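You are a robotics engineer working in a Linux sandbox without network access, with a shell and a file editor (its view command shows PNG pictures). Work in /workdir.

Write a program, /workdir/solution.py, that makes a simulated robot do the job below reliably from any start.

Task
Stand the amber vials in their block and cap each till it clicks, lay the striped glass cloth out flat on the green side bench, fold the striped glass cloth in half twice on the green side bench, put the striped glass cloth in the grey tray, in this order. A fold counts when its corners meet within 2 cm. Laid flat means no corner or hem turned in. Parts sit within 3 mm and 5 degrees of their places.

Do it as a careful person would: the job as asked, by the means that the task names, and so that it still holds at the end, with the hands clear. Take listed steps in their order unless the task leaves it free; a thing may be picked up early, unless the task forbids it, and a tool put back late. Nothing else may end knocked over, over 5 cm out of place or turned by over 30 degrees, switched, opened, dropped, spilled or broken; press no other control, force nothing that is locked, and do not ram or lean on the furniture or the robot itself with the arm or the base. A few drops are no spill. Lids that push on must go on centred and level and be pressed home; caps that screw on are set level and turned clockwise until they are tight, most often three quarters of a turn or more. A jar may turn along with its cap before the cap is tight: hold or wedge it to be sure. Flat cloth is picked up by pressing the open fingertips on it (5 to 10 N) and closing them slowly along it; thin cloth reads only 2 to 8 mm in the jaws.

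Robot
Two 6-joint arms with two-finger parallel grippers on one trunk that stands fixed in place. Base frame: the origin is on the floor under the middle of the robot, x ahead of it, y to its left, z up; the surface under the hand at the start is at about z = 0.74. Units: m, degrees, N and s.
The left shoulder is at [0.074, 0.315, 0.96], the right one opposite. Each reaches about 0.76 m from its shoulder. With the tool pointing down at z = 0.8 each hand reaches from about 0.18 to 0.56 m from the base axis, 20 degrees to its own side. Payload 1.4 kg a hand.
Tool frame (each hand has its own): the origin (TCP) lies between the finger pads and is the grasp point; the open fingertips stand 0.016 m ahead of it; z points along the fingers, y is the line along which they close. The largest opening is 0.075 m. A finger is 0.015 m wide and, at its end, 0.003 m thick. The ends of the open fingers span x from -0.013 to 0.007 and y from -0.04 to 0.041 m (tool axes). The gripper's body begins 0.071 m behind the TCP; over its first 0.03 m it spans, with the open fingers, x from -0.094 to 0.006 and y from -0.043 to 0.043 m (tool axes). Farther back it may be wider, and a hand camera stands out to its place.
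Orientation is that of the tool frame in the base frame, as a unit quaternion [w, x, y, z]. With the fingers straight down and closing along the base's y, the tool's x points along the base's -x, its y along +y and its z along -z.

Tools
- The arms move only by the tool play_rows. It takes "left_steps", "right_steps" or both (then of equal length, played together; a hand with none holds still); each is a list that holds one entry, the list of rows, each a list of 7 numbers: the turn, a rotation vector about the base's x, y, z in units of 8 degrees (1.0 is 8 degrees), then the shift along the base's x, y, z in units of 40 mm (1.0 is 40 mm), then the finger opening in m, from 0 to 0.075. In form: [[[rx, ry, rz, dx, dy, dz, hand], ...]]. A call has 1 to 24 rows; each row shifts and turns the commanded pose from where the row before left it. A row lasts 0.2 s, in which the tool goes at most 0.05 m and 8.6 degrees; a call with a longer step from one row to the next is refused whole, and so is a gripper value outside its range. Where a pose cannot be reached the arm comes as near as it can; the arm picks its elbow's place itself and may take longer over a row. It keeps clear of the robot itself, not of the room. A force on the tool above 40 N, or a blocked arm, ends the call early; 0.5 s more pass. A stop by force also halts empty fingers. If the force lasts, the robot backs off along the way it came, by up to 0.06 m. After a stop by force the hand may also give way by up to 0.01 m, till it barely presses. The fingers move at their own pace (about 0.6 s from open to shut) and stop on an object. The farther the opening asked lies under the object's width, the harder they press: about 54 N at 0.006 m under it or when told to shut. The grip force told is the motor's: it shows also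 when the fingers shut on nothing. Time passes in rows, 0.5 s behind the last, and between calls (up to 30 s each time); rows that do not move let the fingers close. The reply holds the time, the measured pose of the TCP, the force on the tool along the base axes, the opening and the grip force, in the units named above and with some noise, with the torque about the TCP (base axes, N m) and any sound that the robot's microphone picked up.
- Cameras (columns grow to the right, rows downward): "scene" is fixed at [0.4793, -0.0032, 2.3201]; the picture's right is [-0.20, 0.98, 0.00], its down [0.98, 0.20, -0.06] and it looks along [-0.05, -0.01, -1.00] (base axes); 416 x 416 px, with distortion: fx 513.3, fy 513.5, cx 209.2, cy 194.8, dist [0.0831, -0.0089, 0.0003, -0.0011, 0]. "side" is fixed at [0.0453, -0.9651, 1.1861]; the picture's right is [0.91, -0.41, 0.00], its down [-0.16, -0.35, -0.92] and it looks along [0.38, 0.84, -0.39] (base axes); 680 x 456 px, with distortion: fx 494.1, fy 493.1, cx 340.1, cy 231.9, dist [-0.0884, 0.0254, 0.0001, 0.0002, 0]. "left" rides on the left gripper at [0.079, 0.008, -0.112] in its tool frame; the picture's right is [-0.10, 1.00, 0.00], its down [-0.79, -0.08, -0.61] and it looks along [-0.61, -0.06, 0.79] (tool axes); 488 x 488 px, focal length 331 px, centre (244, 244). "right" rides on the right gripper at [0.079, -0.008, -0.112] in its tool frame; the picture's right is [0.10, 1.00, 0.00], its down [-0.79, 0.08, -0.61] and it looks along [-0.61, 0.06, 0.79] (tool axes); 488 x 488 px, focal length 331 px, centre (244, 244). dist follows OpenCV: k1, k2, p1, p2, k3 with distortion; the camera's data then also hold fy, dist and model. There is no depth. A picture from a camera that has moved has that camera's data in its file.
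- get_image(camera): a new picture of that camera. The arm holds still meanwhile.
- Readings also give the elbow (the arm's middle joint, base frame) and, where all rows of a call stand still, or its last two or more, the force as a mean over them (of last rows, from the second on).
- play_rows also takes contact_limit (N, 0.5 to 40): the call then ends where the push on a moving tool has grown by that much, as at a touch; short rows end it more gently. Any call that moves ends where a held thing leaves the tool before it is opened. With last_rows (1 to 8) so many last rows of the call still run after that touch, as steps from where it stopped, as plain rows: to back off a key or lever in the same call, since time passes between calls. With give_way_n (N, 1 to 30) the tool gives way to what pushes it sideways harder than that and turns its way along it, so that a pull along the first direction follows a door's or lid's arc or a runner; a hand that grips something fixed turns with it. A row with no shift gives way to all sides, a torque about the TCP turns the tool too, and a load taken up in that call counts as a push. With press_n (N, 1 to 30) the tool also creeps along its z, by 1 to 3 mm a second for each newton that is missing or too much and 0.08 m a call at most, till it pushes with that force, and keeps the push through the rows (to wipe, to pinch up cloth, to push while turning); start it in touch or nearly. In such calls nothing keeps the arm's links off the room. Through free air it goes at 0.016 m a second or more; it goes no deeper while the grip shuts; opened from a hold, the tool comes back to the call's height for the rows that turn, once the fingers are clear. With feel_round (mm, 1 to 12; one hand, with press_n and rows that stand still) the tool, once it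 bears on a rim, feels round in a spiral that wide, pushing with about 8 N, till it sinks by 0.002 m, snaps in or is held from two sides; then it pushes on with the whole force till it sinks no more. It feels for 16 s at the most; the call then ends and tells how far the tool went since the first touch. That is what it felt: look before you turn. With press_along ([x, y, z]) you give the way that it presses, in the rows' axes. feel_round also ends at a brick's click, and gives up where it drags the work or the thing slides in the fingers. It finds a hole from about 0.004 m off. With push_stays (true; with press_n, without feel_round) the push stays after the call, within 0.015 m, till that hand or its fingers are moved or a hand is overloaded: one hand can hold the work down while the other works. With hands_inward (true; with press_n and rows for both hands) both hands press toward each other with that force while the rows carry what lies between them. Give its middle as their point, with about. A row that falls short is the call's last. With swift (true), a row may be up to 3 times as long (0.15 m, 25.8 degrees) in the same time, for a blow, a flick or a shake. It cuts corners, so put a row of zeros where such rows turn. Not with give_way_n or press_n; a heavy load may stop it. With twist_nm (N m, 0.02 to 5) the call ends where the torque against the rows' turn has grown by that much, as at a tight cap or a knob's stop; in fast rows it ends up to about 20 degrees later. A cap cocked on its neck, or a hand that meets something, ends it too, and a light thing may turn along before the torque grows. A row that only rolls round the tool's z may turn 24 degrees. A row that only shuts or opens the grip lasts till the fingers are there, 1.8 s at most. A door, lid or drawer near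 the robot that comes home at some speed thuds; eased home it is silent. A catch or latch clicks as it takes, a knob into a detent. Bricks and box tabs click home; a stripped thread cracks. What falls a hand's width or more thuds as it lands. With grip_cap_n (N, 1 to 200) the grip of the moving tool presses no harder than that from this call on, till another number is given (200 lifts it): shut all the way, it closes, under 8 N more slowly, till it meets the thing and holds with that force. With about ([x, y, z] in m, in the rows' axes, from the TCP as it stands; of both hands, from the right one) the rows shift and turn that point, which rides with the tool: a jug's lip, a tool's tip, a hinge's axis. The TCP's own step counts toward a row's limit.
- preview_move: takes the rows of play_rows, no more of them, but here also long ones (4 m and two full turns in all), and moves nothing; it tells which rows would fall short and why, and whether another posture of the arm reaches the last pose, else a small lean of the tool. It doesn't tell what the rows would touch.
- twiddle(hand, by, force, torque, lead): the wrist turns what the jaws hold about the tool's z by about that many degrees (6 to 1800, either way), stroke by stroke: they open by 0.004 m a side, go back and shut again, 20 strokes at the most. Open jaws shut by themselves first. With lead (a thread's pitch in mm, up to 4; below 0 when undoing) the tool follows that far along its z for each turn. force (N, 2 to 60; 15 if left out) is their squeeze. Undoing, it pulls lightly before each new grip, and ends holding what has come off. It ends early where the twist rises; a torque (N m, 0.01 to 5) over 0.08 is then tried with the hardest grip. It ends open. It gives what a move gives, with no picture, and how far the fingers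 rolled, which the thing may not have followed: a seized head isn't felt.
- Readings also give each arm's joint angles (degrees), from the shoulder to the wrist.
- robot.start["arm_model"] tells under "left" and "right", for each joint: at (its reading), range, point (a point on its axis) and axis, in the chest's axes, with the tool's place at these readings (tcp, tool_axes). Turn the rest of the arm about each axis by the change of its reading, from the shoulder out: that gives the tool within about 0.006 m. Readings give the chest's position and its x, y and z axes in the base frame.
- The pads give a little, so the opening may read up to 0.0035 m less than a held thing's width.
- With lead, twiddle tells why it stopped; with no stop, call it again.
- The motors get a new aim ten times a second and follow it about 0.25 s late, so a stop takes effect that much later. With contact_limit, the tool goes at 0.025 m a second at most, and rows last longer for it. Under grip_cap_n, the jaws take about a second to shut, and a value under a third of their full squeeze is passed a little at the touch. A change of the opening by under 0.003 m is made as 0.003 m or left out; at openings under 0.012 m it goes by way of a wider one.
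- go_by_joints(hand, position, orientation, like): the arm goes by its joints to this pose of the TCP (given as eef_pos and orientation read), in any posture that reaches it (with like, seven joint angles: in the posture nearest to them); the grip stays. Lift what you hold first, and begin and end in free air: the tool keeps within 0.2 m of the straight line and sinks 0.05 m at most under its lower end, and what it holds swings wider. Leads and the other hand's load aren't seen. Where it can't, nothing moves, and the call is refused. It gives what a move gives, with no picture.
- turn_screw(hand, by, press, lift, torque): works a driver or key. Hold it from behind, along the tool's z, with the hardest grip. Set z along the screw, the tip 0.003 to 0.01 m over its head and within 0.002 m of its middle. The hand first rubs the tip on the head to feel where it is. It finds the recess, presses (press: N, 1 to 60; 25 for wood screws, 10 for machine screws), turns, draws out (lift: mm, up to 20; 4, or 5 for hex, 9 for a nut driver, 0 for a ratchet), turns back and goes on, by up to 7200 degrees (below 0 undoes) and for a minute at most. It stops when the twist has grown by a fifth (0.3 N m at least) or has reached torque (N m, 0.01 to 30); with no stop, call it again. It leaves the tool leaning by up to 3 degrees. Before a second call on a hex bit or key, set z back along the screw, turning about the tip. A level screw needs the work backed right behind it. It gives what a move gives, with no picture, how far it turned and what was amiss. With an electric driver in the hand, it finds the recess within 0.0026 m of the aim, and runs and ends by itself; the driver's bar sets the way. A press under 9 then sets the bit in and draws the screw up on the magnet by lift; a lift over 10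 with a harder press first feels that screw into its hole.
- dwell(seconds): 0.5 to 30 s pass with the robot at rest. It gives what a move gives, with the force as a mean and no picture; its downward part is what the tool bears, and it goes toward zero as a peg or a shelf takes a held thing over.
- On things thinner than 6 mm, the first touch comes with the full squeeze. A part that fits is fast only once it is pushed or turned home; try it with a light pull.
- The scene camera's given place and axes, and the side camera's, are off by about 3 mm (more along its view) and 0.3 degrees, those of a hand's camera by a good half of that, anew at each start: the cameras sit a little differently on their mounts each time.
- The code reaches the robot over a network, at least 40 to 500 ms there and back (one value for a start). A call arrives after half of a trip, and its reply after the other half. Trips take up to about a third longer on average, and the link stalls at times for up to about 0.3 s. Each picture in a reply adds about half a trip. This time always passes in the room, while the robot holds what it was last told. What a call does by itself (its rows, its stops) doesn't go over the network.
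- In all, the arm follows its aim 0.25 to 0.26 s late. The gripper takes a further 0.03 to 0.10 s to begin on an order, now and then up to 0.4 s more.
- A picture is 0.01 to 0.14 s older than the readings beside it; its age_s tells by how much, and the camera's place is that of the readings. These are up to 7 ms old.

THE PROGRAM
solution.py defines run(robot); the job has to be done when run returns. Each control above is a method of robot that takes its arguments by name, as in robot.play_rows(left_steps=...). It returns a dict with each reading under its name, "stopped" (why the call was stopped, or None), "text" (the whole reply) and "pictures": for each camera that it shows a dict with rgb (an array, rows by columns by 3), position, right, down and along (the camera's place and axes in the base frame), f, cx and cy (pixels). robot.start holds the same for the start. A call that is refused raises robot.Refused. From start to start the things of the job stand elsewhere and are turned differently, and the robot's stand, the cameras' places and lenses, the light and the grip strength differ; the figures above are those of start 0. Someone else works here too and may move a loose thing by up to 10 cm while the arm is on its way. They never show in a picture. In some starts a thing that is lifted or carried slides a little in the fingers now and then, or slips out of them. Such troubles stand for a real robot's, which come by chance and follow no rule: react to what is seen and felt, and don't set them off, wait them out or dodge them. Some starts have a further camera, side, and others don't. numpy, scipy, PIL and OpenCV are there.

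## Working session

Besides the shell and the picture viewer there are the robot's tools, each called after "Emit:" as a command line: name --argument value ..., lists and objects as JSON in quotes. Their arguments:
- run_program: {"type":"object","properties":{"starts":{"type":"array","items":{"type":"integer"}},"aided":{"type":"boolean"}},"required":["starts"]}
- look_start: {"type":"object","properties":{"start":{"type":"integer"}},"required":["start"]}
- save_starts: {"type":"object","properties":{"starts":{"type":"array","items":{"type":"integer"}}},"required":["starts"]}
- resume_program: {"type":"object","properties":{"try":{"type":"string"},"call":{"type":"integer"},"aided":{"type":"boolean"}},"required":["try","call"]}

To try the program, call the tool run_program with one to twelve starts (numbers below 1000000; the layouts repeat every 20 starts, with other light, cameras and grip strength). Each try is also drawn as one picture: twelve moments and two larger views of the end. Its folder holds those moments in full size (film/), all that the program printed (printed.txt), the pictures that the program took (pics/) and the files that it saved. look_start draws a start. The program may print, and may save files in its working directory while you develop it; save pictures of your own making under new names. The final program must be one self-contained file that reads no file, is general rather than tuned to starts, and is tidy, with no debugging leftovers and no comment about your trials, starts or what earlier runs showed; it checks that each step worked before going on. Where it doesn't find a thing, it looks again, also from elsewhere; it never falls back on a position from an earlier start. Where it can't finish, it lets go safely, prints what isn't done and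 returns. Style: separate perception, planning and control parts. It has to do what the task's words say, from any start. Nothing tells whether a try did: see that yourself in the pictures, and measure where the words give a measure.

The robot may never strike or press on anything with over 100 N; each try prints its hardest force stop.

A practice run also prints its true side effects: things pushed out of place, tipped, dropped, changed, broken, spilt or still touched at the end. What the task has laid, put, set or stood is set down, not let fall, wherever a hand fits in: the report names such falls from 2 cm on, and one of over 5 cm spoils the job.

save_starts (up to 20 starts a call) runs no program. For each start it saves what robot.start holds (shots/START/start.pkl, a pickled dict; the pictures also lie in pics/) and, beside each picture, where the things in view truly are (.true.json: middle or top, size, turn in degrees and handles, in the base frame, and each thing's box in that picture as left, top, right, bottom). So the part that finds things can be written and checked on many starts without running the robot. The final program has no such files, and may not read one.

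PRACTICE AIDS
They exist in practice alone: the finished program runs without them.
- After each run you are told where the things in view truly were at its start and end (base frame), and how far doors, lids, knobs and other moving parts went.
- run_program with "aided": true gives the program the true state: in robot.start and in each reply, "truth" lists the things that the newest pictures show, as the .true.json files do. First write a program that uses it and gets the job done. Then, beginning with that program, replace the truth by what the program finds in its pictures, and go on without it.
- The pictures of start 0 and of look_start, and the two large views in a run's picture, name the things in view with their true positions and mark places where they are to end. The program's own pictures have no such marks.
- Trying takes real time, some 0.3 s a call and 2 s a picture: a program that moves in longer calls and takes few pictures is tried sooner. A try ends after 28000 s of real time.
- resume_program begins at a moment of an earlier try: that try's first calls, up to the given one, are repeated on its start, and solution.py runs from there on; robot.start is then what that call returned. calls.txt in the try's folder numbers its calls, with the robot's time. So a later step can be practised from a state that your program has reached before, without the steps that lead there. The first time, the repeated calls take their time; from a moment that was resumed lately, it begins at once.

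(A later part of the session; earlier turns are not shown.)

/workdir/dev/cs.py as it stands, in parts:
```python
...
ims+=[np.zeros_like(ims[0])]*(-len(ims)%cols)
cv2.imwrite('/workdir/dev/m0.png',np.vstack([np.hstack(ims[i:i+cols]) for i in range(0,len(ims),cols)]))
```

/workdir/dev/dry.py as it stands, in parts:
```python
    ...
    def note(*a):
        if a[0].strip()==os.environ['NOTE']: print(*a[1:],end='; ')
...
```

Emit:
run_program --starts '[468,470,476,478,488,490,496,498,508,510,516,518]' --aided true

```text
start 468: the program ran to its end; ended at 592 s after 417 calls; force stops 1, the hardest at 40 N; side effects: none; picture: runs/031_start468/film.png
truly, at the start (base frame, m): amber vial middle [0.352, 0.773, 0.766], turned 168.0 degrees; amber vial middle [0.424, 0.754, 0.766], turned 126.0 degrees; amber vial middle [0.639, 0.532, 0.766], turned -143.0 degrees; amber vial middle [0.301, 0.307, 0.766], turned -81.0 degrees; white snap cap middle [0.403, 0.313, 0.746], turned -37.0 degrees; white snap cap middle [0.514, 0.544, 0.746], turned 130.0 degrees; white snap cap middle [0.313, 0.543, 0.746], turned 125.0 degrees; white snap cap middle [0.49, 0.682, 0.746], turned 89.0 degrees; striped glass cloth middle [0.458, 0.165, 0.761], its own corners [[0.574, 0.171, 0.741], [0.547, 0.069, 0.747], [0.44, 0.181, 0.794], [0.399, 0.3, 0.741]], 26% lying open; green side bench top [0.492, 0.16, 0.74], turned -90.0 degrees; grey tray top [0.455, -0.147, 0.744], turned -90.0 degrees; grey tray middle [0.455, -0.147, 0.755], turned -90.0 degrees; long vial block middle [0.392, 0.53, 0.751], turned -90.0 degrees
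truly, at the end (base frame, m): amber vial middle [0.352, 0.773, 0.766], turned 168.0 degrees; amber vial middle [0.424, 0.754, 0.766], turned 126.0 degrees; amber vial middle [0.639, 0.532, 0.766], turned -143.0 degrees; amber vial middle [0.256, 0.324, 0.753], turned -114.0 degrees; white snap cap middle [0.349, 0.317, 0.746], turned -30.0 degrees; white snap cap middle [0.514, 0.544, 0.746], turned 130.0 degrees; white snap cap middle [0.313, 0.543, 0.746], turned 125.0 degrees; white snap cap middle [0.49, 0.682, 0.746], turned 89.0 degrees; striped glass cloth middle [0.627, 0.268, 0.751], its own corners [[0.582, 0.263, 0.747], [0.535, 0.1, 0.741], [0.554, 0.318, 0.741], [0.558, 0.323, 0.741]], 22% lying open; green side bench top [0.492, 0.16, 0.74], turned -90.0 degrees; grey tray top [0.439, -0.452, 0.744], turned -89.0 degrees; grey tray middle [0.439, -0.452, 0.755], turned -89.0 degrees; long vial block middle [0.392, 0.53, 0.751], turned -90.0 degrees

start 470: the program ran to its end; ended at 720 s after 499 calls; force stops 0; side effects: none; picture: runs/031_start470/film.png
truly, at the start (base frame, m): amber vial middle [0.547, 0.601, 0.766], turned 95.0 degrees; amber vial middle [0.438, 0.768, 0.766], turned -45.0 degrees; amber vial middle [0.282, 0.803, 0.766], turned 100.0 degrees; amber vial middle [0.566, 0.736, 0.766], turned -168.0 degrees; white snap cap middle [0.317, 0.576, 0.746], turned -165.0 degrees; white snap cap middle [0.291, 0.678, 0.746], turned -72.0 degrees; white snap cap middle [0.506, 0.534, 0.746], turned -97.0 degrees; white snap cap middle [0.394, 0.395, 0.746], turned -45.0 degrees; striped glass cloth middle [0.405, 0.214, 0.762], its own corners [[0.516, 0.213, 0.741], [0.479, 0.123, 0.741], [0.381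, 0.224, 0.754], [0.354, 0.362, 0.743]], 25% lying open; green side bench top [0.492, 0.26, 0.74], turned -90.0 degrees; grey tray top [0.52, -0.15, 0.744], turned -116.0 degrees; long vial block middle [0.392, 0.63, 0.751], turned -90.0 degrees; grey tray middle [0.52, -0.15, 0.755], turned -116.0 degrees
truly, at the end (base frame, m): amber vial middle [0.547, 0.601, 0.766], turned 95.0 degrees; amber vial middle [0.438, 0.768, 0.766], turned -45.0 degrees; amber vial middle [0.282, 0.803, 0.766], turned 100.0 degrees; amber vial middle [0.566, 0.736, 0.766], turned -168.0 degrees; white snap cap middle [0.317, 0.576, 0.746], turned -165.0 degrees; white snap cap middle [0.291, 0.678, 0.746], turned -72.0 degrees; white snap cap middle [0.506, 0.534, 0.746], turned -97.0 degrees; white snap cap middle [0.394, 0.395, 0.746], turned -45.0 degrees; striped glass cloth middle [0.34, 0.022, 0.746], its own corners [[0.291, -0.262, 0.788], [0.475, -0.063, 0.754], [0.323, 0.305, 0.742], [0.495, 0.115, 0.741]], 49% lying open; green side bench top [0.492, 0.26, 0.74], turned -90.0 degrees; grey tray top [0.437, -0.34, 0.744], turned -91.0 degrees; grey tray middle [0.437, -0.34, 0.755], turned -91.0 degrees

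start 476: the program ran to its end; ended at 691 s after 436 calls; force stops 0; side effects: none; picture: runs/031_start476/film.png
truly, at the start (base frame, m): amber vial middle [0.381, 0.581, 0.766], turned 13.0 degrees; amber vial middle [0.554, 0.512, 0.766], turned 167.0 degrees; amber vial middle [0.365, 0.385, 0.766], turned 48.0 degrees; amber vial middle [0.319, 0.278, 0.766], turned 15.0 degrees; white snap cap middle [0.306, 0.455, 0.746], turned 66.0 degrees; white snap cap middle [0.335, 0.53, 0.746], turned -110.0 degrees; white snap cap middle [0.601, 0.393, 0.746], turned 14.0 degrees; white snap cap middle [0.386, 0.285, 0.746], turned 176.0 degrees; striped glass cloth middle [0.521, 0.083, 0.763], its own corners [[0.627, 0.048, 0.741], [0.546, -0.036, 0.741], [0.489, 0.108, 0.79], [0.51, 0.217, 0.743]], 24% lying open; grey tray top [0.527, -0.203, 0.744], turned -96.0 degrees; long vial block middle [0.442, 0.48, 0.751], turned -90.0 degrees; grey tray middle [0.527, -0.203, 0.755], turned -96.0 degrees
truly, at the end (base frame, m): amber vial middle [0.381, 0.581, 0.766], turned 13.0 degrees; amber vial middle [0.554, 0.512, 0.766], turned 167.0 degrees; amber vial middle [0.356, 0.426, 0.753], turned 34.0 degrees; amber vial middle [0.259, 0.291, 0.753], turned 88.0 degrees; white snap cap middle [0.306, 0.455, 0.746], turned 66.0 degrees; white snap cap middle [0.335, 0.53, 0.746], turned -110.0 degrees; white snap cap middle [0.601, 0.393, 0.746], turned 14.0 degrees; white snap cap middle [0.351, 0.292, 0.746], turned 165.0 degrees; striped glass cloth middle [0.36, 0.026, 0.745], its own corners [[0.543, -0.059, 0.747], [0.277, -0.252, 0.762], [0.53, 0.087, 0.741], [0.292, 0.278, 0.77]], 58% lying open; green side bench top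 [0.542, 0.11, 0.74], turned -90.0 degrees; grey tray top [0.446, -0.449, 0.744], turned -90.0 degrees; grey tray middle [0.446, -0.449, 0.755], turned -90.0 degrees; long vial block middle [0.442, 0.48, 0.751], turned -90.0 degrees

start 478: the program ran to its end; ended at 594 s after 411 calls; force stops 1, the hardest at 40 N; side effects: amber cap0 on the floor; picture: runs/031_start478/film.png
truly, at the start (base frame, m): amber vial middle [0.415, 0.571, 0.766], turned -3.0 degrees; amber vial middle [0.334, 0.459, 0.766], turned 7.0 degrees; amber vial middle [0.418, 0.4, 0.766], turned 104.0 degrees; amber vial middle [0.485, 0.53, 0.766], turned -175.0 degrees; white snap cap middle [0.326, 0.281, 0.746], turned -18.0 degrees; white snap cap middle [0.351, 0.355, 0.746], turned 41.0 degrees; white snap cap middle [0.385, 0.458, 0.746], turned -88.0 degrees; white snap cap middle [0.616, 0.37, 0.746], turned 100.0 degrees; striped glass cloth middle [0.52, 0.01, 0.762], its own corners [[0.621, 0.027, 0.741], [0.6, -0.076, 0.746], [0.477, 0.024, 0.754], [0.429, 0.136, 0.745]], 27% lying open; grey tray top [0.558, -0.298, 0.744], turned -90.0 degrees; long vial block middle [0.492, 0.38, 0.751], turned -90.0 degrees
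truly, at the end (base frame, m): amber vial middle [0.415, 0.571, 0.766], turned -3.0 degrees; amber vial middle [0.334, 0.459, 0.766], turned 7.0 degrees; amber vial middle [0.418, 0.4, 0.766], turned 104.0 degrees; amber vial middle [0.485, 0.53, 0.766], turned -175.0 degrees; white snap cap middle [0.351, 0.355, 0.746], turned 41.0 degrees; white snap cap middle [0.385, 0.458, 0.746], turned -88.0 degrees; white snap cap middle [0.616, 0.37, 0.746], turned 100.0 degrees; striped glass cloth middle [0.496, 0.032, 0.742], its own corners [[0.363, 0.277, 0.741], [0.67, 0.23, 0.76], [0.651, -0.199, 0.754], [0.322, -0.194, 0.742]], 92% lying open; green side bench top [0.592, 0.01, 0.74], turned -90.0 degrees; grey tray top [0.478, -0.445, 0.744], turned -89.0 degrees; long vial block middle [0.492, 0.38, 0.751], turned -90.0 degrees; grey tray middle [0.478, -0.445, 0.755], turned -89.0 degrees

start 488: the program ran to its end; ended at 610 s after 418 calls; force stops 0; side effects: none; picture: runs/031_start488/film.png
truly, at the start (base frame, m): amber vial middle [0.352, 0.773, 0.766], turned 168.0 degrees; amber vial middle [0.424, 0.754, 0.766], turned 126.0 degrees; amber vial middle [0.639, 0.532, 0.766], turned -143.0 degrees; amber vial middle [0.301, 0.307, 0.766], turned -81.0 degrees; white snap cap middle [0.403, 0.313, 0.746], turned -37.0 degrees; white snap cap middle [0.514, 0.544, 0.746], turned 130.0 degrees; white snap cap middle [0.313, 0.543, 0.746], turned 125.0 degrees; white snap cap middle [0.49, 0.682, 0.746], turned 89.0 degrees; striped glass cloth middle [0.458, 0.165, 0.761], its own corners [[0.574, 0.171, 0.741], [0.547, 0.069, 0.747], [0.44, 0.181, 0.794], [0.399, 0.3, 0.741]], 26% lying open; grey tray top [0.455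, -0.147, 0.744], turned -90.0 degrees; grey tray middle [0.455, -0.147, 0.755], turned -90.0 degrees; long vial block middle [0.392, 0.53, 0.751], turned -90.0 degrees
truly, at the end (base frame, m): amber vial middle [0.352, 0.773, 0.766], turned 168.0 degrees; amber vial middle [0.424, 0.754, 0.766], turned 126.0 degrees; amber vial middle [0.639, 0.532, 0.766], turned -143.0 degrees; amber vial middle [0.262, 0.318, 0.753], turned -106.0 degrees; white snap cap middle [0.405, 0.314, 0.746], turned -34.0 degrees; white snap cap middle [0.514, 0.544, 0.746], turned 130.0 degrees; white snap cap middle [0.313, 0.543, 0.746], turned 125.0 degrees; white snap cap middle [0.49, 0.682, 0.746], turned 89.0 degrees; striped glass cloth middle [0.446, 0.052, 0.742], its own corners [[0.304, 0.273, 0.741], [0.607, 0.274, 0.742], [0.602, -0.19, 0.748], [0.271, -0.172, 0.741]], 92% lying open; green side bench top [0.492, 0.16, 0.74], turned -90.0 degrees; grey tray top [0.446, -0.436, 0.744], turned -90.0 degrees; grey tray middle [0.446, -0.436, 0.755], turned -90.0 degrees; long vial block middle [0.392, 0.53, 0.751], turned -90.0 degrees

start 490: the program ran to its end; ended at 718 s after 466 calls; force stops 0; side effects: none; picture: runs/031_start490/film.png
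truly, at the start (base frame, m): amber vial middle [0.547, 0.601, 0.766], turned 95.0 degrees; amber vial middle [0.438, 0.768, 0.766], turned -45.0 degrees; amber vial middle [0.282, 0.803, 0.766], turned 100.0 degrees; amber vial middle [0.566, 0.736, 0.766], turned -168.0 degrees; white snap cap middle [0.317, 0.576, 0.746], turned -165.0 degrees; white snap cap middle [0.291, 0.678, 0.746], turned -72.0 degrees; white snap cap middle [0.506, 0.534, 0.746], turned -97.0 degrees; white snap cap middle [0.394, 0.395, 0.746], turned -45.0 degrees; striped glass cloth middle [0.405, 0.214, 0.762], its own corners [[0.516, 0.213, 0.741], [0.479, 0.123, 0.741], [0.381, 0.224, 0.754], [0.354, 0.362, 0.743]], 25% lying open; green side bench top [0.492, 0.26, 0.74], turned -90.0 degrees; grey tray top [0.52, -0.15, 0.744], turned -116.0 degrees; long vial block middle [0.392, 0.63, 0.751], turned -90.0 degrees; grey tray middle [0.52, -0.15, 0.755], turned -116.0 degrees
truly, at the end (base frame, m): amber vial middle [0.547, 0.601, 0.766], turned 95.0 degrees; amber vial middle [0.438, 0.768, 0.766], turned -45.0 degrees; amber vial middle [0.282, 0.803, 0.766], turned 100.0 degrees; amber vial middle [0.566, 0.736, 0.766], turned -168.0 degrees; white snap cap middle [0.317, 0.576, 0.746], turned -165.0 degrees; white snap cap middle [0.291, 0.678, 0.746], turned -72.0 degrees; white snap cap middle [0.506, 0.534, 0.746], turned -97.0 degrees; white snap cap middle [0.394, 0.395, 0.746], turned -45.0 degrees; striped glass cloth middle [0.386, -0.164, 0.748], its own corners [[0.477, -0.071, 0.75], [0.47, -0.077, 0.751], [0.481, -0.05, 0.745], [0.482, -0.05, 0.747]], 27% lying open; green side bench top [0.492, 0.26, 0.74], turned -90.0 degrees; grey tray top [0.375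, -0.167, 0.744], turned -2.0 degrees; grey tray middle [0.375, -0.167, 0.755], turned -2.0 degrees; long vial block middle [0.392, 0.63, 0.751], turned -90.0 degrees

start 496: the program ran to its end; ended at 607 s after 380 calls; force stops 0; side effects: none; picture: runs/031_start496/film.png
truly, at the start (base frame, m): amber vial middle [0.381, 0.581, 0.766], turned 13.0 degrees; amber vial middle [0.554, 0.512, 0.766], turned 167.0 degrees; amber vial middle [0.365, 0.385, 0.766], turned 48.0 degrees; amber vial middle [0.319, 0.278, 0.766], turned 15.0 degrees; white snap cap middle [0.306, 0.455, 0.746], turned 66.0 degrees; white snap cap middle [0.335, 0.53, 0.746], turned -110.0 degrees; white snap cap middle [0.601, 0.393, 0.746], turned 14.0 degrees; white snap cap middle [0.386, 0.285, 0.746], turned 176.0 degrees; striped glass cloth middle [0.521, 0.083, 0.763], its own corners [[0.627, 0.048, 0.741], [0.546, -0.036, 0.741], [0.489, 0.108, 0.79], [0.51, 0.217, 0.743]], 24% lying open; grey tray top [0.527, -0.203, 0.744], turned -96.0 degrees; long vial block middle [0.442, 0.48, 0.751], turned -90.0 degrees; grey tray middle [0.527, -0.203, 0.755], turned -96.0 degrees
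truly, at the end (base frame, m): amber vial middle [0.381, 0.581, 0.766], turned 13.0 degrees; amber vial middle [0.554, 0.512, 0.766], turned 167.0 degrees; amber vial middle [0.365, 0.385, 0.766], turned 48.0 degrees; amber vial middle [0.571, 0.112, 0.753], turned -12.0 degrees; white snap cap middle [0.306, 0.455, 0.746], turned 66.0 degrees; white snap cap middle [0.335, 0.53, 0.746], turned -110.0 degrees; white snap cap middle [0.601, 0.393, 0.746], turned 14.0 degrees; white snap cap middle [0.386, 0.285, 0.746], turned 177.0 degrees; striped glass cloth middle [0.461, 0.02, 0.743], its own corners [[0.632, -0.209, 0.743], [0.364, -0.156, 0.742], [0.294, 0.251, 0.747], [0.625, 0.253, 0.744]], 95% lying open; green side bench top [0.542, 0.11, 0.74], turned -90.0 degrees; grey tray top [0.447, -0.447, 0.744], turned -90.0 degrees; long vial block middle [0.442, 0.48, 0.751], turned -90.0 degrees; grey tray middle [0.447, -0.447, 0.755], turned -90.0 degrees

start 498: the program ran to its end; ended at 522 s after 327 calls; force stops 0; side effects: none; picture: runs/031_start498/film.png
truly, at the start (base frame, m): amber vial middle [0.415, 0.571, 0.766], turned -3.0 degrees; amber vial middle [0.334, 0.459, 0.766], turned 7.0 degrees; amber vial middle [0.418, 0.4, 0.766], turned 104.0 degrees; amber vial middle [0.485, 0.53, 0.766], turned -175.0 degrees; white snap cap middle [0.326, 0.281, 0.746], turned -18.0 degrees; white snap cap middle [0.351, 0.355, 0.746], turned 41.0 degrees; white snap cap middle [0.385, 0.458, 0.746], turned -88.0 degrees; white snap cap middle [0.616, 0.37, 0.746], turned 100.0 degrees; striped glass cloth middle [0.52, 0.01, 0.762], its own corners [[0.621, 0.027, 0.741], [0.6, -0.076, 0.746], [0.477, 0.024, 0.754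], [0.429, 0.136, 0.745]], 27% lying open; green side bench top [0.592, 0.01, 0.74], turned -90.0 degrees; grey tray top [0.558, -0.298, 0.744], turned -90.0 degrees; long vial block middle [0.492, 0.38, 0.751], turned -90.0 degrees
truly, at the end (base frame, m): amber vial middle [0.415, 0.571, 0.766], turned -3.0 degrees; amber vial middle [0.334, 0.459, 0.766], turned 7.0 degrees; amber vial middle [0.418, 0.4, 0.766], turned 104.0 degrees; amber vial middle [0.485, 0.53, 0.766], turned -175.0 degrees; white snap cap middle [0.306, 0.279, 0.746], turned -8.0 degrees; white snap cap middle [0.351, 0.355, 0.746], turned 41.0 degrees; white snap cap middle [0.385, 0.458, 0.746], turned -88.0 degrees; white snap cap middle [0.616, 0.37, 0.746], turned 100.0 degrees; striped glass cloth middle [0.396, 0.098, 0.743], its own corners [[0.473, -0.142, 0.744], [0.469, -0.135, 0.742], [0.469, 0.326, 0.766], [0.471, 0.326, 0.768]], 51% lying open; green side bench top [0.592, 0.01, 0.74], turned -90.0 degrees; grey tray top [0.478, -0.446, 0.744], turned -89.0 degrees; grey tray middle [0.478, -0.446, 0.755], turned -89.0 degrees; long vial block middle [0.492, 0.38, 0.751], turned -90.0 degrees

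start 508: the program ran to its end; ended at 682 s after 456 calls; force stops 0; side effects: none; picture: runs/031_start508/film.png
truly, at the start (base frame, m): amber vial middle [0.352, 0.773, 0.766], turned 168.0 degrees; amber vial middle [0.424, 0.754, 0.766], turned 126.0 degrees; amber vial middle [0.639, 0.532, 0.766], turned -143.0 degrees; amber vial middle [0.301, 0.307, 0.766], turned -81.0 degrees; white snap cap middle [0.403, 0.313, 0.746], turned -37.0 degrees; white snap cap middle [0.514, 0.544, 0.746], turned 130.0 degrees; white snap cap middle [0.313, 0.543, 0.746], turned 125.0 degrees; white snap cap middle [0.49, 0.682, 0.746], turned 89.0 degrees; striped glass cloth middle [0.458, 0.165, 0.761], its own corners [[0.574, 0.171, 0.741], [0.547, 0.069, 0.747], [0.44, 0.181, 0.794], [0.399, 0.3, 0.741]], 26% lying open; green side bench top [0.492, 0.16, 0.74], turned -90.0 degrees; grey tray top [0.455, -0.147, 0.744], turned -90.0 degrees; grey tray middle [0.455, -0.147, 0.755], turned -90.0 degrees; long vial block middle [0.392, 0.53, 0.751], turned -90.0 degrees
truly, at the end (base frame, m): amber vial middle [0.352, 0.773, 0.766], turned 168.0 degrees; amber vial middle [0.424, 0.754, 0.766], turned 126.0 degrees; amber vial middle [0.639, 0.532, 0.766], turned -143.0 degrees; amber vial middle [0.257, 0.318, 0.753], turned -120.0 degrees; white snap cap middle [0.39, 0.409, 0.746], turned 20.0 degrees; white snap cap middle [0.514, 0.544, 0.746], turned 130.0 degrees; white snap cap middle [0.313, 0.543, 0.746], turned 125.0 degrees; white snap cap middle [0.49, 0.682, 0.746], turned 89.0 degrees; striped glass cloth middle [0.345, -0.015, 0.744], its own corners [[0.267, -0.305, 0.742], [0.515, -0.089, 0.757], [0.346,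 0.26, 0.741], [0.51, 0.075, 0.741]], 56% lying open; green side bench top [0.492, 0.16, 0.74], turned -90.0 degrees; grey tray top [0.44, -0.451, 0.744], turned -90.0 degrees; grey tray middle [0.44, -0.451, 0.755], turned -90.0 degrees; long vial block middle [0.392, 0.53, 0.751], turned -90.0 degrees

start 510: the program ran to its end; ended at 616 s after 380 calls; force stops 0; side effects: none; picture: runs/031_start510/film.png
truly, at the start (base frame, m): amber vial middle [0.547, 0.601, 0.766], turned 95.0 degrees; amber vial middle [0.438, 0.768, 0.766], turned -45.0 degrees; amber vial middle [0.282, 0.803, 0.766], turned 100.0 degrees; amber vial middle [0.566, 0.736, 0.766], turned -168.0 degrees; white snap cap middle [0.317, 0.576, 0.746], turned -165.0 degrees; white snap cap middle [0.291, 0.678, 0.746], turned -72.0 degrees; white snap cap middle [0.506, 0.534, 0.746], turned -97.0 degrees; white snap cap middle [0.394, 0.395, 0.746], turned -45.0 degrees; striped glass cloth middle [0.405, 0.214, 0.762], its own corners [[0.516, 0.213, 0.741], [0.479, 0.123, 0.741], [0.381, 0.224, 0.754], [0.354, 0.362, 0.743]], 25% lying open; green side bench top [0.492, 0.26, 0.74], turned -90.0 degrees; grey tray top [0.52, -0.15, 0.744], turned -116.0 degrees; long vial block middle [0.392, 0.63, 0.751], turned -90.0 degrees; grey tray middle [0.52, -0.15, 0.755], turned -116.0 degrees
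truly, at the end (base frame, m): amber vial middle [0.547, 0.601, 0.766], turned 95.0 degrees; amber vial middle [0.438, 0.768, 0.766], turned -45.0 degrees; amber vial middle [0.282, 0.803, 0.766], turned 100.0 degrees; amber vial middle [0.566, 0.736, 0.766], turned -168.0 degrees; white snap cap middle [0.317, 0.576, 0.746], turned -165.0 degrees; white snap cap middle [0.291, 0.678, 0.746], turned -72.0 degrees; white snap cap middle [0.506, 0.534, 0.746], turned -97.0 degrees; white snap cap middle [0.394, 0.395, 0.746], turned -45.0 degrees; striped glass cloth middle [0.466, 0.051, 0.744], its own corners [[0.329, -0.184, 0.742], [0.625, -0.151, 0.741], [0.612, 0.274, 0.76], [0.342, 0.254, 0.741]], 85% lying open; green side bench top [0.492, 0.26, 0.74], turned -90.0 degrees; grey tray top [0.437, -0.341, 0.744], turned -90.0 degrees; grey tray middle [0.437, -0.341, 0.755], turned -90.0 degrees

start 516: the program ran to its end; ended at 755 s after 546 calls; force stops 0; side effects: none; picture: runs/031_start516/film.png
truly, at the start (base frame, m): amber vial middle [0.381, 0.581, 0.766], turned 13.0 degrees; amber vial middle [0.554, 0.512, 0.766], turned 167.0 degrees; amber vial middle [0.365, 0.385, 0.766], turned 48.0 degrees; amber vial middle [0.319, 0.278, 0.766], turned 15.0 degrees; white snap cap middle [0.306, 0.455, 0.746], turned 66.0 degrees; white snap cap middle [0.335, 0.53, 0.746], turned -110.0 degrees; white snap cap middle [0.601, 0.393, 0.746], turned 14.0 degrees; white snap cap middle [0.386, 0.285, 0.746], turned 176.0 degrees; striped glass cloth middle [0.521, 0.083, 0.763], its own corners [[0.627, 0.048, 0.741], [0.546, -0.036, 0.741], [0.489, 0.108, 0.79], [0.51, 0.217, 0.743]], 24% lying open; green side bench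 top [0.542, 0.11, 0.74], turned -90.0 degrees; grey tray top [0.527, -0.203, 0.744], turned -96.0 degrees; long vial block middle [0.442, 0.48, 0.751], turned -90.0 degrees; grey tray middle [0.527, -0.203, 0.755], turned -96.0 degrees
truly, at the end (base frame, m): amber vial middle [0.381, 0.581, 0.766], turned 13.0 degrees; amber vial middle [0.554, 0.512, 0.766], turned 167.0 degrees; amber vial middle [0.376, 0.422, 0.753], turned -17.0 degrees; amber vial middle [0.253, 0.286, 0.752], turned 80.0 degrees; white snap cap middle [0.306, 0.455, 0.746], turned 66.0 degrees; white snap cap middle [0.335, 0.53, 0.746], turned -110.0 degrees; white snap cap middle [0.601, 0.393, 0.746], turned 14.0 degrees; white snap cap middle [0.359, 0.207, 0.746], turned -106.0 degrees; striped glass cloth middle [0.339, 0.029, 0.747], its own corners [[0.559, -0.077, 0.741], [0.272, -0.245, 0.741], [0.304, 0.211, 0.741], [0.29, 0.258, 0.741]], 60% lying open; green side bench top [0.542, 0.11, 0.74], turned -90.0 degrees; grey tray top [0.442, -0.45, 0.744], turned -89.0 degrees; long vial block middle [0.442, 0.48, 0.751], turned -90.0 degrees; grey tray middle [0.442, -0.45, 0.755], turned -89.0 degrees

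start 518: the program ran to its end; ended at 670 s after 390 calls; force stops 0; side effects: none; picture: runs/031_start518/film.png
truly, at the start (base frame, m): amber vial middle [0.415, 0.571, 0.766], turned -3.0 degrees; amber vial middle [0.334, 0.459, 0.766], turned 7.0 degrees; amber vial middle [0.418, 0.4, 0.766], turned 104.0 degrees; amber vial middle [0.485, 0.53, 0.766], turned -175.0 degrees; white snap cap middle [0.326, 0.281, 0.746], turned -18.0 degrees; white snap cap middle [0.351, 0.355, 0.746], turned 41.0 degrees; white snap cap middle [0.385, 0.458, 0.746], turned -88.0 degrees; white snap cap middle [0.616, 0.37, 0.746], turned 100.0 degrees; striped glass cloth middle [0.52, 0.01, 0.762], its own corners [[0.621, 0.027, 0.741], [0.6, -0.076, 0.746], [0.477, 0.024, 0.754], [0.429, 0.136, 0.745]], 27% lying open; green side bench top [0.592, 0.01, 0.74], turned -90.0 degrees; grey tray top [0.558, -0.298, 0.744], turned -90.0 degrees; long vial block middle [0.492, 0.38, 0.751], turned -90.0 degrees
truly, at the end (base frame, m): amber vial middle [0.415, 0.571, 0.766], turned -3.0 degrees; amber vial middle [0.334, 0.459, 0.766], turned 7.0 degrees; amber vial middle [0.418, 0.4, 0.766], turned 104.0 degrees; amber vial middle [0.485, 0.53, 0.766], turned -175.0 degrees; white snap cap middle [0.304, 0.281, 0.746], turned -18.0 degrees; white snap cap middle [0.351, 0.355, 0.746], turned 41.0 degrees; white snap cap middle [0.385, 0.458, 0.746], turned -88.0 degrees; white snap cap middle [0.616, 0.37, 0.746], turned 100.0 degrees; striped glass cloth middle [0.356, 0.029, 0.753], its own corners [[0.506, -0.018, 0.742], [0.32, -0.224, 0.742], [0.466, 0.034, 0.742], [0.348, 0.275, 0.741]], 35% lying open; green side bench top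 [0.592, 0.01, 0.74], turned -90.0 degrees; grey tray top [0.475, -0.449, 0.744], turned -89.0 degrees; long vial block middle [0.492, 0.38, 0.751], turned -90.0 degrees; grey tray middle [0.475, -0.449, 0.755], turned -89.0 degrees
```

```bash
cd /workdir; python3 - <<'E'
import glob,re
for d in sorted(glob.glob('runs/031_start*')):
    out=[]
    for l in open(d+'/note.txt',errors='ignore'):
        l=l.rstrip()
        if l.startswith('V '): g=eval(l.split(' ',2)[2]); out.append('\n   '+l.split()[1].upper()+str(g['m']).replace(' ',''))
        elif l.startswith('  lowest'): out.append(re.sub(r'\s+',' ',l.replace('.','').replace('lowest','L').replace('error','e')).replace('[ ','['))
        elif l.startswith('  USING'): out.append('TRUTH')
        elif l.startswith('CATCH'): out.append('C'+l[5:].replace('0.0',''))
        elif l.startswith('  caught'): p=l.split(); out.append('=%.1f/%s'%(float(p[1])*1e3,p[-1][2:]))
        elif l.startswith('  taut'): out.append('t'+l.split()[2][2:])
        elif l.startswith('Q '): out.append('Q'+l.split()[1]+(re.findall(r'\[[^\]]*\]',l)[1].replace('0.','.').replace('  ',' ') if float(l.split()[1])>.85 else ''))
        elif l.startswith(('TROUBLE','CRASH')): out.append('!'+l[8:40])
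        elif l.startswith(('FOLD','STOW','IRON','DONE','  mismatch')): out.append(l.strip())
    print(d[-3:],' '.join(out))
E
```

```text
468 Q0.26 
   HANG[0.48]  L 3 [436 -8 869] e [-6 -12 12] C 08 28 =1.5/526 t577 Q0.54 
   EDGE[0.96,0.0] t448 Q0.95[ .92 .93 -.1  .92] 
   EDGE[0.92,0.93] t429 Q0.98[.96 .96 .85 .94] FOLD 1 Q0.50 mismatch 0.67 FOLD 2 0.018 B Q0.26 mismatch 0.91 STOW Q0.28 mismatch 2.19 DONE [1, 1, 0, 0] Q0.27 
   HANG[0.86]  L 1 [448 -13 1167] e None  L 1 [453 -34 1063] e None  L 1 [491 -21 946] e None  L 1 [492 -8 826] e [-39 5 -10] C 18 15 =24.3/255  L 1 [380 -1 1167] e None  L 1 [375 -13 1071] e None  L 1 [385 -40 967] e None  L 1 [419 -55 859] e None TRUTH C 08 28 =0.0/228  L 1 [418 -44 857] e [0 -25 23] C 08 15 =0.0/207  L 1 [423 -67 855] e [-7 8 -5] C 18 15 =0.3/225 !the cloth slipped out of the fin Q0.23
470 Q0.25 
   HANG[0.62]  L 1 [466 -70 893] e None TRUTH C 18 15 =0.0/501  L 1 [465 -70 899] e None TRUTH C 08 15 =0.0/511  L 1 [465 -68 898] e None TRUTH C 18 15 =0.0/499  L 1 [465 -69 899] e None TRUTH C 18 15 =0.0/501  L 1 [466 -70 897] e None TRUTH C 08 15 =0.0/508  L 1 [461 -66 904] e None !the hanging cloth was not caught Q0.40 
   HANG[0.62]  L 3 [506 72 912] e None  L 3 [496 75 797] e None TRUTH  L 3 [505 68 855] e [-14 -45 -24] TRUTH C 18 28 =0.0/495  L 3 [506 70 847] e None TRUTH C 08 15 =0.0/502  L 3 [506 68 851] e [-14 -49 -27] TRUTH C 08 28 =0.0/507  L 3 [502 67 858] e [-14 -45 -23] TRUTH C 08 28 =0.0/504 !the hanging cloth was not caught Q0.31 
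   HANG[0.58]  L 1 [460 -106 942] e None  L 1 [453 -104 824] e [9 -1 1] C 18 28 =1.5/463  L 3 [438 101 945] e None  L 3 [423 111 858] e None TRUTH C 18 28 =2.6/445  L 1 [393 -89 920] e [9 5 -12] C 08 15 =0.9/497  L 3 [335 43 925] e None  L 3 [342 30 835] e None TRUTH C 18 15 =19.9/461 t593 Q0.50 
   HANG[0.92]  L 0 [429 13 929] e [-16 -13 -16] C 18 15 =2.2/483  L 2 [368 73 957] e None  L 2 [386 94 859] e None TRUTH C 08 28 =1.2/447  L 0 [408 -101 926] e [-5 -5 6] C 18 28 =1.5/469  L 2 [307 46 963] e None  L 2 [297 37 880] e None TRUTH C 18 28 =1.2/441 t598 Q0.49
476 Q0.24 
   HANG[0.44]  L 3 [433 82 869] e [-1 -24 -18] C 18 15 =0.3/547 t603 Q0.55 
   EDGE[0.0,0.96] t412 Q0.83 
   EDGE[0.0,0.87] t445 Q0.98[.91 .88 .89 .69] IRON 3 Q1.00[.94 .85 .9 .78] FOLD 1 Q0.50 mismatch 1.97 FOLD 2 0.018 B Q0.25 mismatch 1.61 DONE [1, 0, 0, 0] Q0.26 
   HANG[0.51]  L 1 [518 -47 1211] e None  L 1 [505 -45 1080] e None  L 1 [491 -53 956] e [-31 -19 -56] C 08 15 =3.1/282  L 3 [518 76 1011] e None  L 3 [502 163 1006] e None  L 3 [488 33 780] e None TRUTH  L 3 [476 50 852] e [-7 16 15] C 18 15 =0.0/383  L 3 [477 55 852] e [-7 15 17] C 08 15 =0.0/393  L 3 [477 54 850] e [-7 17 18] C 18 15 =0.0/386 !the hanging cloth was not caught Q0.30 
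   HANG[0.63]  L 1 [392 -26 887] e [1 -7 5] C 08 15 =0.0/516  L 1 [392 -33 883] e [1 -0 3] C 18 28 =1.4/512 t572 Q0.57
478 Q0.26 
   HANG[0.05]  L 1 [365 1 916] e None  L 1 [376 -44 815] e [26 -1 -8]  L 1 [370 -11 854] e None TRUTH C 08 15 =1.6/488  L 3 [358 103 918] e None  L 3 [387 109 816] e None TRUTH C 18 15 =0.0/485  L 3 [394 107 821] e None TRUTH C 18 15 =0.0/483  L 3 [398 110 814] e None TRUTH  L 3 [382 104 849] e [-10 -32 -28] C 18 15 =4.4/510 t603 Q0.60 
   EDGE[0.04,0.93] !the hands were stopped: stopped  Q0.54 
   HANG[0.92]  L 0 [393 36 907] e None  L 0 [368 -4 789] e [47 -26 -20] TRUTH  L 0 [376 22 859] e [36 -35 9] TRUTH C 08 28 =0.0/509  L 0 [378 12 857] e None TRUTH C 08 15 =1.4/504 !the cloth slipped out of the fin Q0.43 
   HANG[0.83]  L 2 [502 -5 946] e None  L 2 [507 10 833] e None TRUTH C 18 28 =1.8/455  L 0 [372 -89 940] e None  L 0 [361 -94 848] e [27 15 -17] C 18 28 =0.8/465 !the cloth slipped out of the fin Q0.39 
   HANG[0.93]  L 3 [508 -37 880] e None TRUTH C 08 15 =1.2/530 t593 Q0.57 
   EDGE[0.0,0.94] t415 Q0.92[.93 .97 .4 .42]
488 Q0.26 
   HANG[0.5]  L 3 [387 -73 895] e [20 17 -13] C 18 15 =1.9/524 t582 Q0.54 
   EDGE[0.0,0.93] t373 Q0.63 
   EDGE[0.0,0.94] t419 Q0.90[ .34 .94 .85 -.09] IRON 0 Q0.93[.79 .94 .87 .26] IRON 0 Q0.93[.81 .92 .85 .22] 
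   EDGE[0.81,0.92] !a place is out of reach Q0.90[.22 .94 .83 .33] 
   EDGE[0.33,0.83] t405 Q0.92[.8 .94 .91 .03] 
   EDGE[0.8,0.94] t426 Q0.94[.94 .58 .96 .47] IRON 3 Q0.95[.91 .74 .95 .59] IRON 3 Q0.95[.  .76 .95 .34] 
   EDGE[0.34,0.95] t409 Q0.92[.  .94 .89 .12] IRON 0 Q0.93[.  .89 .9 .17] IRON 0 Q0.94[.  .89 .89 .16] 
   EDGE[0.16,0.89] t431 Q0.92[.65 .91 .86 .13] IRON 0 Q0.93[.92 .93 .85 .17]
490 Q0.25 
   HANG[0.62]  L 1 [413 -65 862] e None TRUTH C 18 15 =0.0/536  L 1 [418 -68 863] e None TRUTH C 08 15 =0.0/544  L 1 [416 -67 863] e None TRUTH C 08 28 =0.0/548  L 1 [419 -68 865] e None TRUTH C 18 15 =0.0/534  L 1 [420 -68 863] e None TRUTH C 18 15 =0.0/535  L 1 [419 -69 863] e None TRUTH C 18 15 =0.0/533 !the hanging cloth was not caught Q0.42 
   HANG[0.94]  L 3 [498 73 921] e None  L 3 [484 81 807] e [-24 -45 -41] TRUTH  L 3 [490 77 845] e [-27 -36 -22] TRUTH C 18 28 =0.0/488  L 3 [480 72 863] e [-23 -39 -21] TRUTH C 18 28 =0.0/489  L 3 [478 78 853] e [-20 -43 -28] TRUTH C 08 28 =0.0/495  L 3 [479 85 843] e None TRUTH C 18 28 =0.0/491 !the hanging cloth was not caught Q0.34 
   HANG[0.49]  L 1 [424 -66 903] e [8 9 -4] C 08 28 =0.9/509 t563 Q0.56 
   EDGE[0.0,0.97] t435 Q0.96[.94 .91 .91 . ] 
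   EDGE[0.94,0.91] t415 Q0.96[.69 .94 .91 .9 ] FOLD 1 Q0.49 mismatch 1.00 FOLD 2 0.03 A Q0.26 mismatch 0.74 STOW Q0.27 mismatch 1.81 DONE [1, 1, 0, 0]
496 Q0.25 
   HANG[0.6]  L 3 [435 80 873] e [-5 -24 -12] C 08 28 =0.3/554 !the cloth slipped out of the fin Q0.52 
   EDGE[0.26,0.73] t456 Q0.73 
   EDGE[0.93,0.0] t444 Q0.90[.89 .28 .94 .94] 
   EDGE[0.94,0.94] t427 Q0.95[.9 .  .9 .93] IRON 1 Q0.96[.92 .  .9 .93] IRON 1 Q0.96[.91 .  .88 .93] 
   EDGE[0.93,0.88] t431 Q0.95[.92 .  .56 .59] IRON 1 Q0.97[.93 .  .82 .63] IRON 1 Q0.97[.93 .  .83 .78] 
   EDGE[0.78,0.83] t426 Q0.96[.91 .  .58 .81] IRON 1 Q0.97[.92 .  .56 .82] IRON 1 Q0.97[.93 .  .8 .82] 
   EDGE[0.82,0.8] t425 Q0.96[.91 .  .59 .69] IRON 1 Q0.97[.91 .  .63 .7 ]
498 Q0.26 
   HANG[0.08]  L 1 [385 -73 926] e None  L 1 [385 -67 821] e [22 9 -20]  L 1 [383 -66 867] e [23 13 -9] C 08 28 =19.2/499  L 3 [366 94 1023] e None  L 3 [377 104 933] e None  L 3 [442 97 833] e None TRUTH C 08 28 =0.0/365  L 3 [444 98 832] e None TRUTH C 18 15 =0.0/355  L 3 [448 92 831] e [-40 -42 -62] TRUTH C 18 28 =0.0/357  L 3 [425 86 829] e None TRUTH C 08 15 =0.3/366  L 1 [313 -72 957] e None  L 1 [359 -97 865] e None TRUTH C 18 15 =1.6/439  L 3 [333 77 959] e None  L 3 [351 91 865] e [57 -100 -123] TRUTH C 08 15 =1.9/450 t612 Q0.57 
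   EDGE[-0.15,0.94] t435 Q0.95[ .91 .89 .59 -. ] 
   EDGE[0.91,0.89] t428 Q0.98[.96 .95 .85 .87] FOLD 1 Q0.49 mismatch 7.55 DONE [1, 0, 0, 0]
508 Q0.26 
   HANG[0.46]  L 3 [444 -95 892] e [3 9 -4] C 18 28 =6.8/524 t578 Q0.57 
   EDGE[0.09,0.94] !the hands were stopped: stopped  Q0.55 
   EDGE[0.64,-0.95] t387 Q0.90[.92 .95 .  .22] 
   EDGE[0.92,0.95] t428 Q0.99[.89 .93 .93 .96] FOLD 1 Q0.50 mismatch 0.92 FOLD 2 0.0 B Q0.27 mismatch 18.12 DONE [1, 1, 0, 0] Q0.27 
   HANG[0.53]  L 0 [528 33 985] e None  L 0 [508 51 878] e [-63 -88 -42] TRUTH C 08 15 =2.7/421  L 2 [387 83 1020] e None  L 2 [363 53 926] e None  L 2 [382 63 835] e [2 27 21] C 18 28 =31.5/338  L 1 [289 -45 1003] e None  L 1 [306 -75 915] e None  L 1 [363 -114 830] e None TRUTH C 08 15 =2.5/385  L 3 [350 41 903] e None  L 3 [361 25 799] e None TRUTH  L 3 [354 16 859] e None TRUTH C 08 28 =31.7/505 t588 Q0.51 
   HANG[0.94]  L 0 [504 -71 966] e None  L 0 [505 -77 853] e [-41 100 -87] TRUTH C 18 28 =1.7/436  L 2 [404 103 888] e [-3 -6 1] C 18 15 =1.5/510 t592 Q0.55
510 Q0.25 
   HANG[0.62]  L 1 [467 -69 839] e [8 8 -5] C 08 28 =1.8/570 t607 !the hands were stopped: stopped  Q0.45 
   HANG[0.84]  L 1 [415 -64 927] e None  L 1 [410 -62 825] e None TRUTH C 08 15 =0.0/479  L 1 [413 -61 825] e None TRUTH C 18 15 =0.0/467  L 1 [414 -59 822] e None TRUTH C 08 15 =0.0/476  L 1 [411 -58 831] e None TRUTH C 18 15 =0.0/467  L 1 [416 -62 820] e None TRUTH C 18 15 =0.0/467 !the hanging cloth was not caught Q0.36 
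   HANG[0.0]  L 1 [396 -30 931] e None  L 1 [395 -30 829] e None TRUTH C 08 15 =18.2/464  L 3 [349 66 1057] e None  L 3 [366 46 972] e None  L 3 [405 46 863] e None TRUTH C 18 28 =1.8/321  L 1 [353 -61 988] e None  L 1 [361 -68 891] e [-1 13 -15] C 18 15 =2.1/418  L 3 [415 94 950] e None  L 3 [392 98 856] e [3 -10 -7] C 18 15 =0.7/447 t602 Q0.56 
   EDGE[0.97,0.08] t382 Q0.86[.  .94 .39 .01]
516 Q0.24 
   HANG[0.42]  L 3 [431 79 871] e [-6 -30 -20] C 08 15 =0.2/556  L 3 [421 81 866] e [-1 -14 -8] C 18 28 =1.4/544 t599 Q0.56 
   EDGE[-1.24,0.96] t430 Q0.84 
   EDGE[-0.26,0.79] t425 Q0.87[.9 .88 .63 .43] 
   EDGE[0.9,0.88] !the fingers did not catch the cl Q0.87[.75 .88 .81 .44] 
   EDGE[0.75,0.88] t398 Q0.97[.91 .9 .92 .89] FOLD 1 Q0.50 mismatch 1.39 FOLD 2 0.0 B Q0.26 mismatch 1.06 STOW Q0.28 mismatch 2.38 DONE [1, 1, 0, 0] Q0.27 
   HANG[0.92]  L 2 [505 -30 1141] e None  L 2 [502 -37 1032] e None  L 2 [494 -41 934] e None  L 2 [493 -43 817] e [-52 104 1] TRUTH C 08 28 =0.0/276  L 2 [484 -52 827] e [-18 88 -19] TRUTH C 08 28 =2.0/276  L 1 [375 -70 1031] e None  L 1 [375 -41 937] e None  L 1 [387 -34 846] e [-9 14 -13] C 18 28 =26.5/349  L 3 [290 -16 1128] e None  L 3 [323 -27 1048] e None  L 3 [361 31 945] e None  L 3 [355 123 875] e None TRUTH C 08 15 =0.0/253  L 3 [359 51 843] e [40 32 -46] TRUTH C 08 15 =3.1/249  L 1 [292 -17 1084] e None  L 1 [301 -53 985] e None  L 1 [334 -68 882] e [46 -16 -39] TRUTH C 18 28 =1.9/319 t502 Q0.60
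518 Q0.26 
   HANG[0.06]  L 1 [376 4 918] e None  L 1 [375 -55 817] e [16 -6 -5]  L 1 [366 -31 852] e None TRUTH C 08 15 =1.6/484  L 3 [373 77 914] e None  L 3 [365 81 810] e None TRUTH  L 3 [358 81 851] e [43 -103 -109] TRUTH C 18 28 =0.0/491  L 3 [369 74 848] e [-6 -33 -30] TRUTH C 08 15 =2.0/498  L 1 [366 -82 903] e None  L 1 [357 -82 812] e [20 -2 17] C 08 28 =1.6/482  L 3 [301 61 971] e None  L 3 [305 46 876] e None TRUTH C 18 15 =1.6/435 t597 Q0.58 
   HANG[0.95]  L 0 [426 30 943] e [21 -52 -27] C 08 15 =19.1/484  L 2 [368 39 1082] e None  L 2 [374 51 984] e None  L 2 [398 81 878] e [-3 -10 3] C 08 28 =18.7/314  L 1 [354 11 991] e None  L 1 [341 -19 902] e None  L 1 [362 -42 787] e None TRUTH  L 1 [354 -20 856] e None TRUTH C 18 28 =0.0/392  L 1 [393 -82 857] e [-19 58 -39] TRUTH C 18 28 =0.0/392  L 1 [354 -46 857] e None TRUTH C 18 28 =1.6/393  L 3 [394 17 1032] e None  L 3 [384 53 930] e None  L 3 [396 52 831] e [-33 -58 -54] TRUTH C 18 28 =31.6/349 t577 Q0.33
```

```bash
cd /workdir; cat > dev/hs.py <<'E'
# hs.py RUN cols scale glob start[:a:b] ...
import sys,glob,cv2,numpy as np,os
run,cols,k,pat=sys.argv[1],int(sys.argv[2]),float(sys.argv[3]),sys.argv[4]; ims=[]
for a in sys.argv[5:]:
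    p=a.split(':'); fs=sorted(f for q in pat.split(',') for f in glob.glob('/workdir/runs/%s_start%s/%s'%(run,p[0],q)))
    fs.sort(key=lambda f:int(''.join(c for c in os.path.basename(f).split('_')[0] if c.isdigit())))
    for f in fs[int(p[1]) if len(p)>1 else 0:int(p[2]) if len(p)>2 else None]:
        im=cv2.imread(f); im=cv2.resize(im[:400] if im.shape[1]==488 else im,None,fx=k,fy=k,interpolation=cv2.INTER_AREA); cv2.putText(im,p[0]+':'+os.path.basename(f)[:10],(3,14),0,.5,(0,255,255),1); ims.append(im)
h,w=ims[0].shape[:2]; ims=[cv2.resize(i,(w,h)) for i in ims]+[np.zeros((h,w,3),np.uint8)]*(-len(ims)%cols)
cv2.imwrite('/workdir/dev/m0.png',np.vstack([np.hstack(ims[i:i+cols]) for i in range(0,len(ims),cols)]))
E
python3 dev/hs.py 031 4 .8 'h0*.jpg,s*_round_left.png,s*_round_right.png,s*_shut_left.png,s*_shut_right.png' 468:0:4 470:0:4 490:0:4 476:0:4 508:0:4; grep -h "  tip" runs/031_start470/note.txt | head -3
```

```text
  tip [[426.0, 63.0, 830.0], [426.0, 63.0, 766.0]]
  tip [[491.0, 23.0, 842.0], [491.0, 23.0, 821.0]]
  tip [[494.0, 12.0, 828.0], [494.0, 12.0, 799.0]]
```

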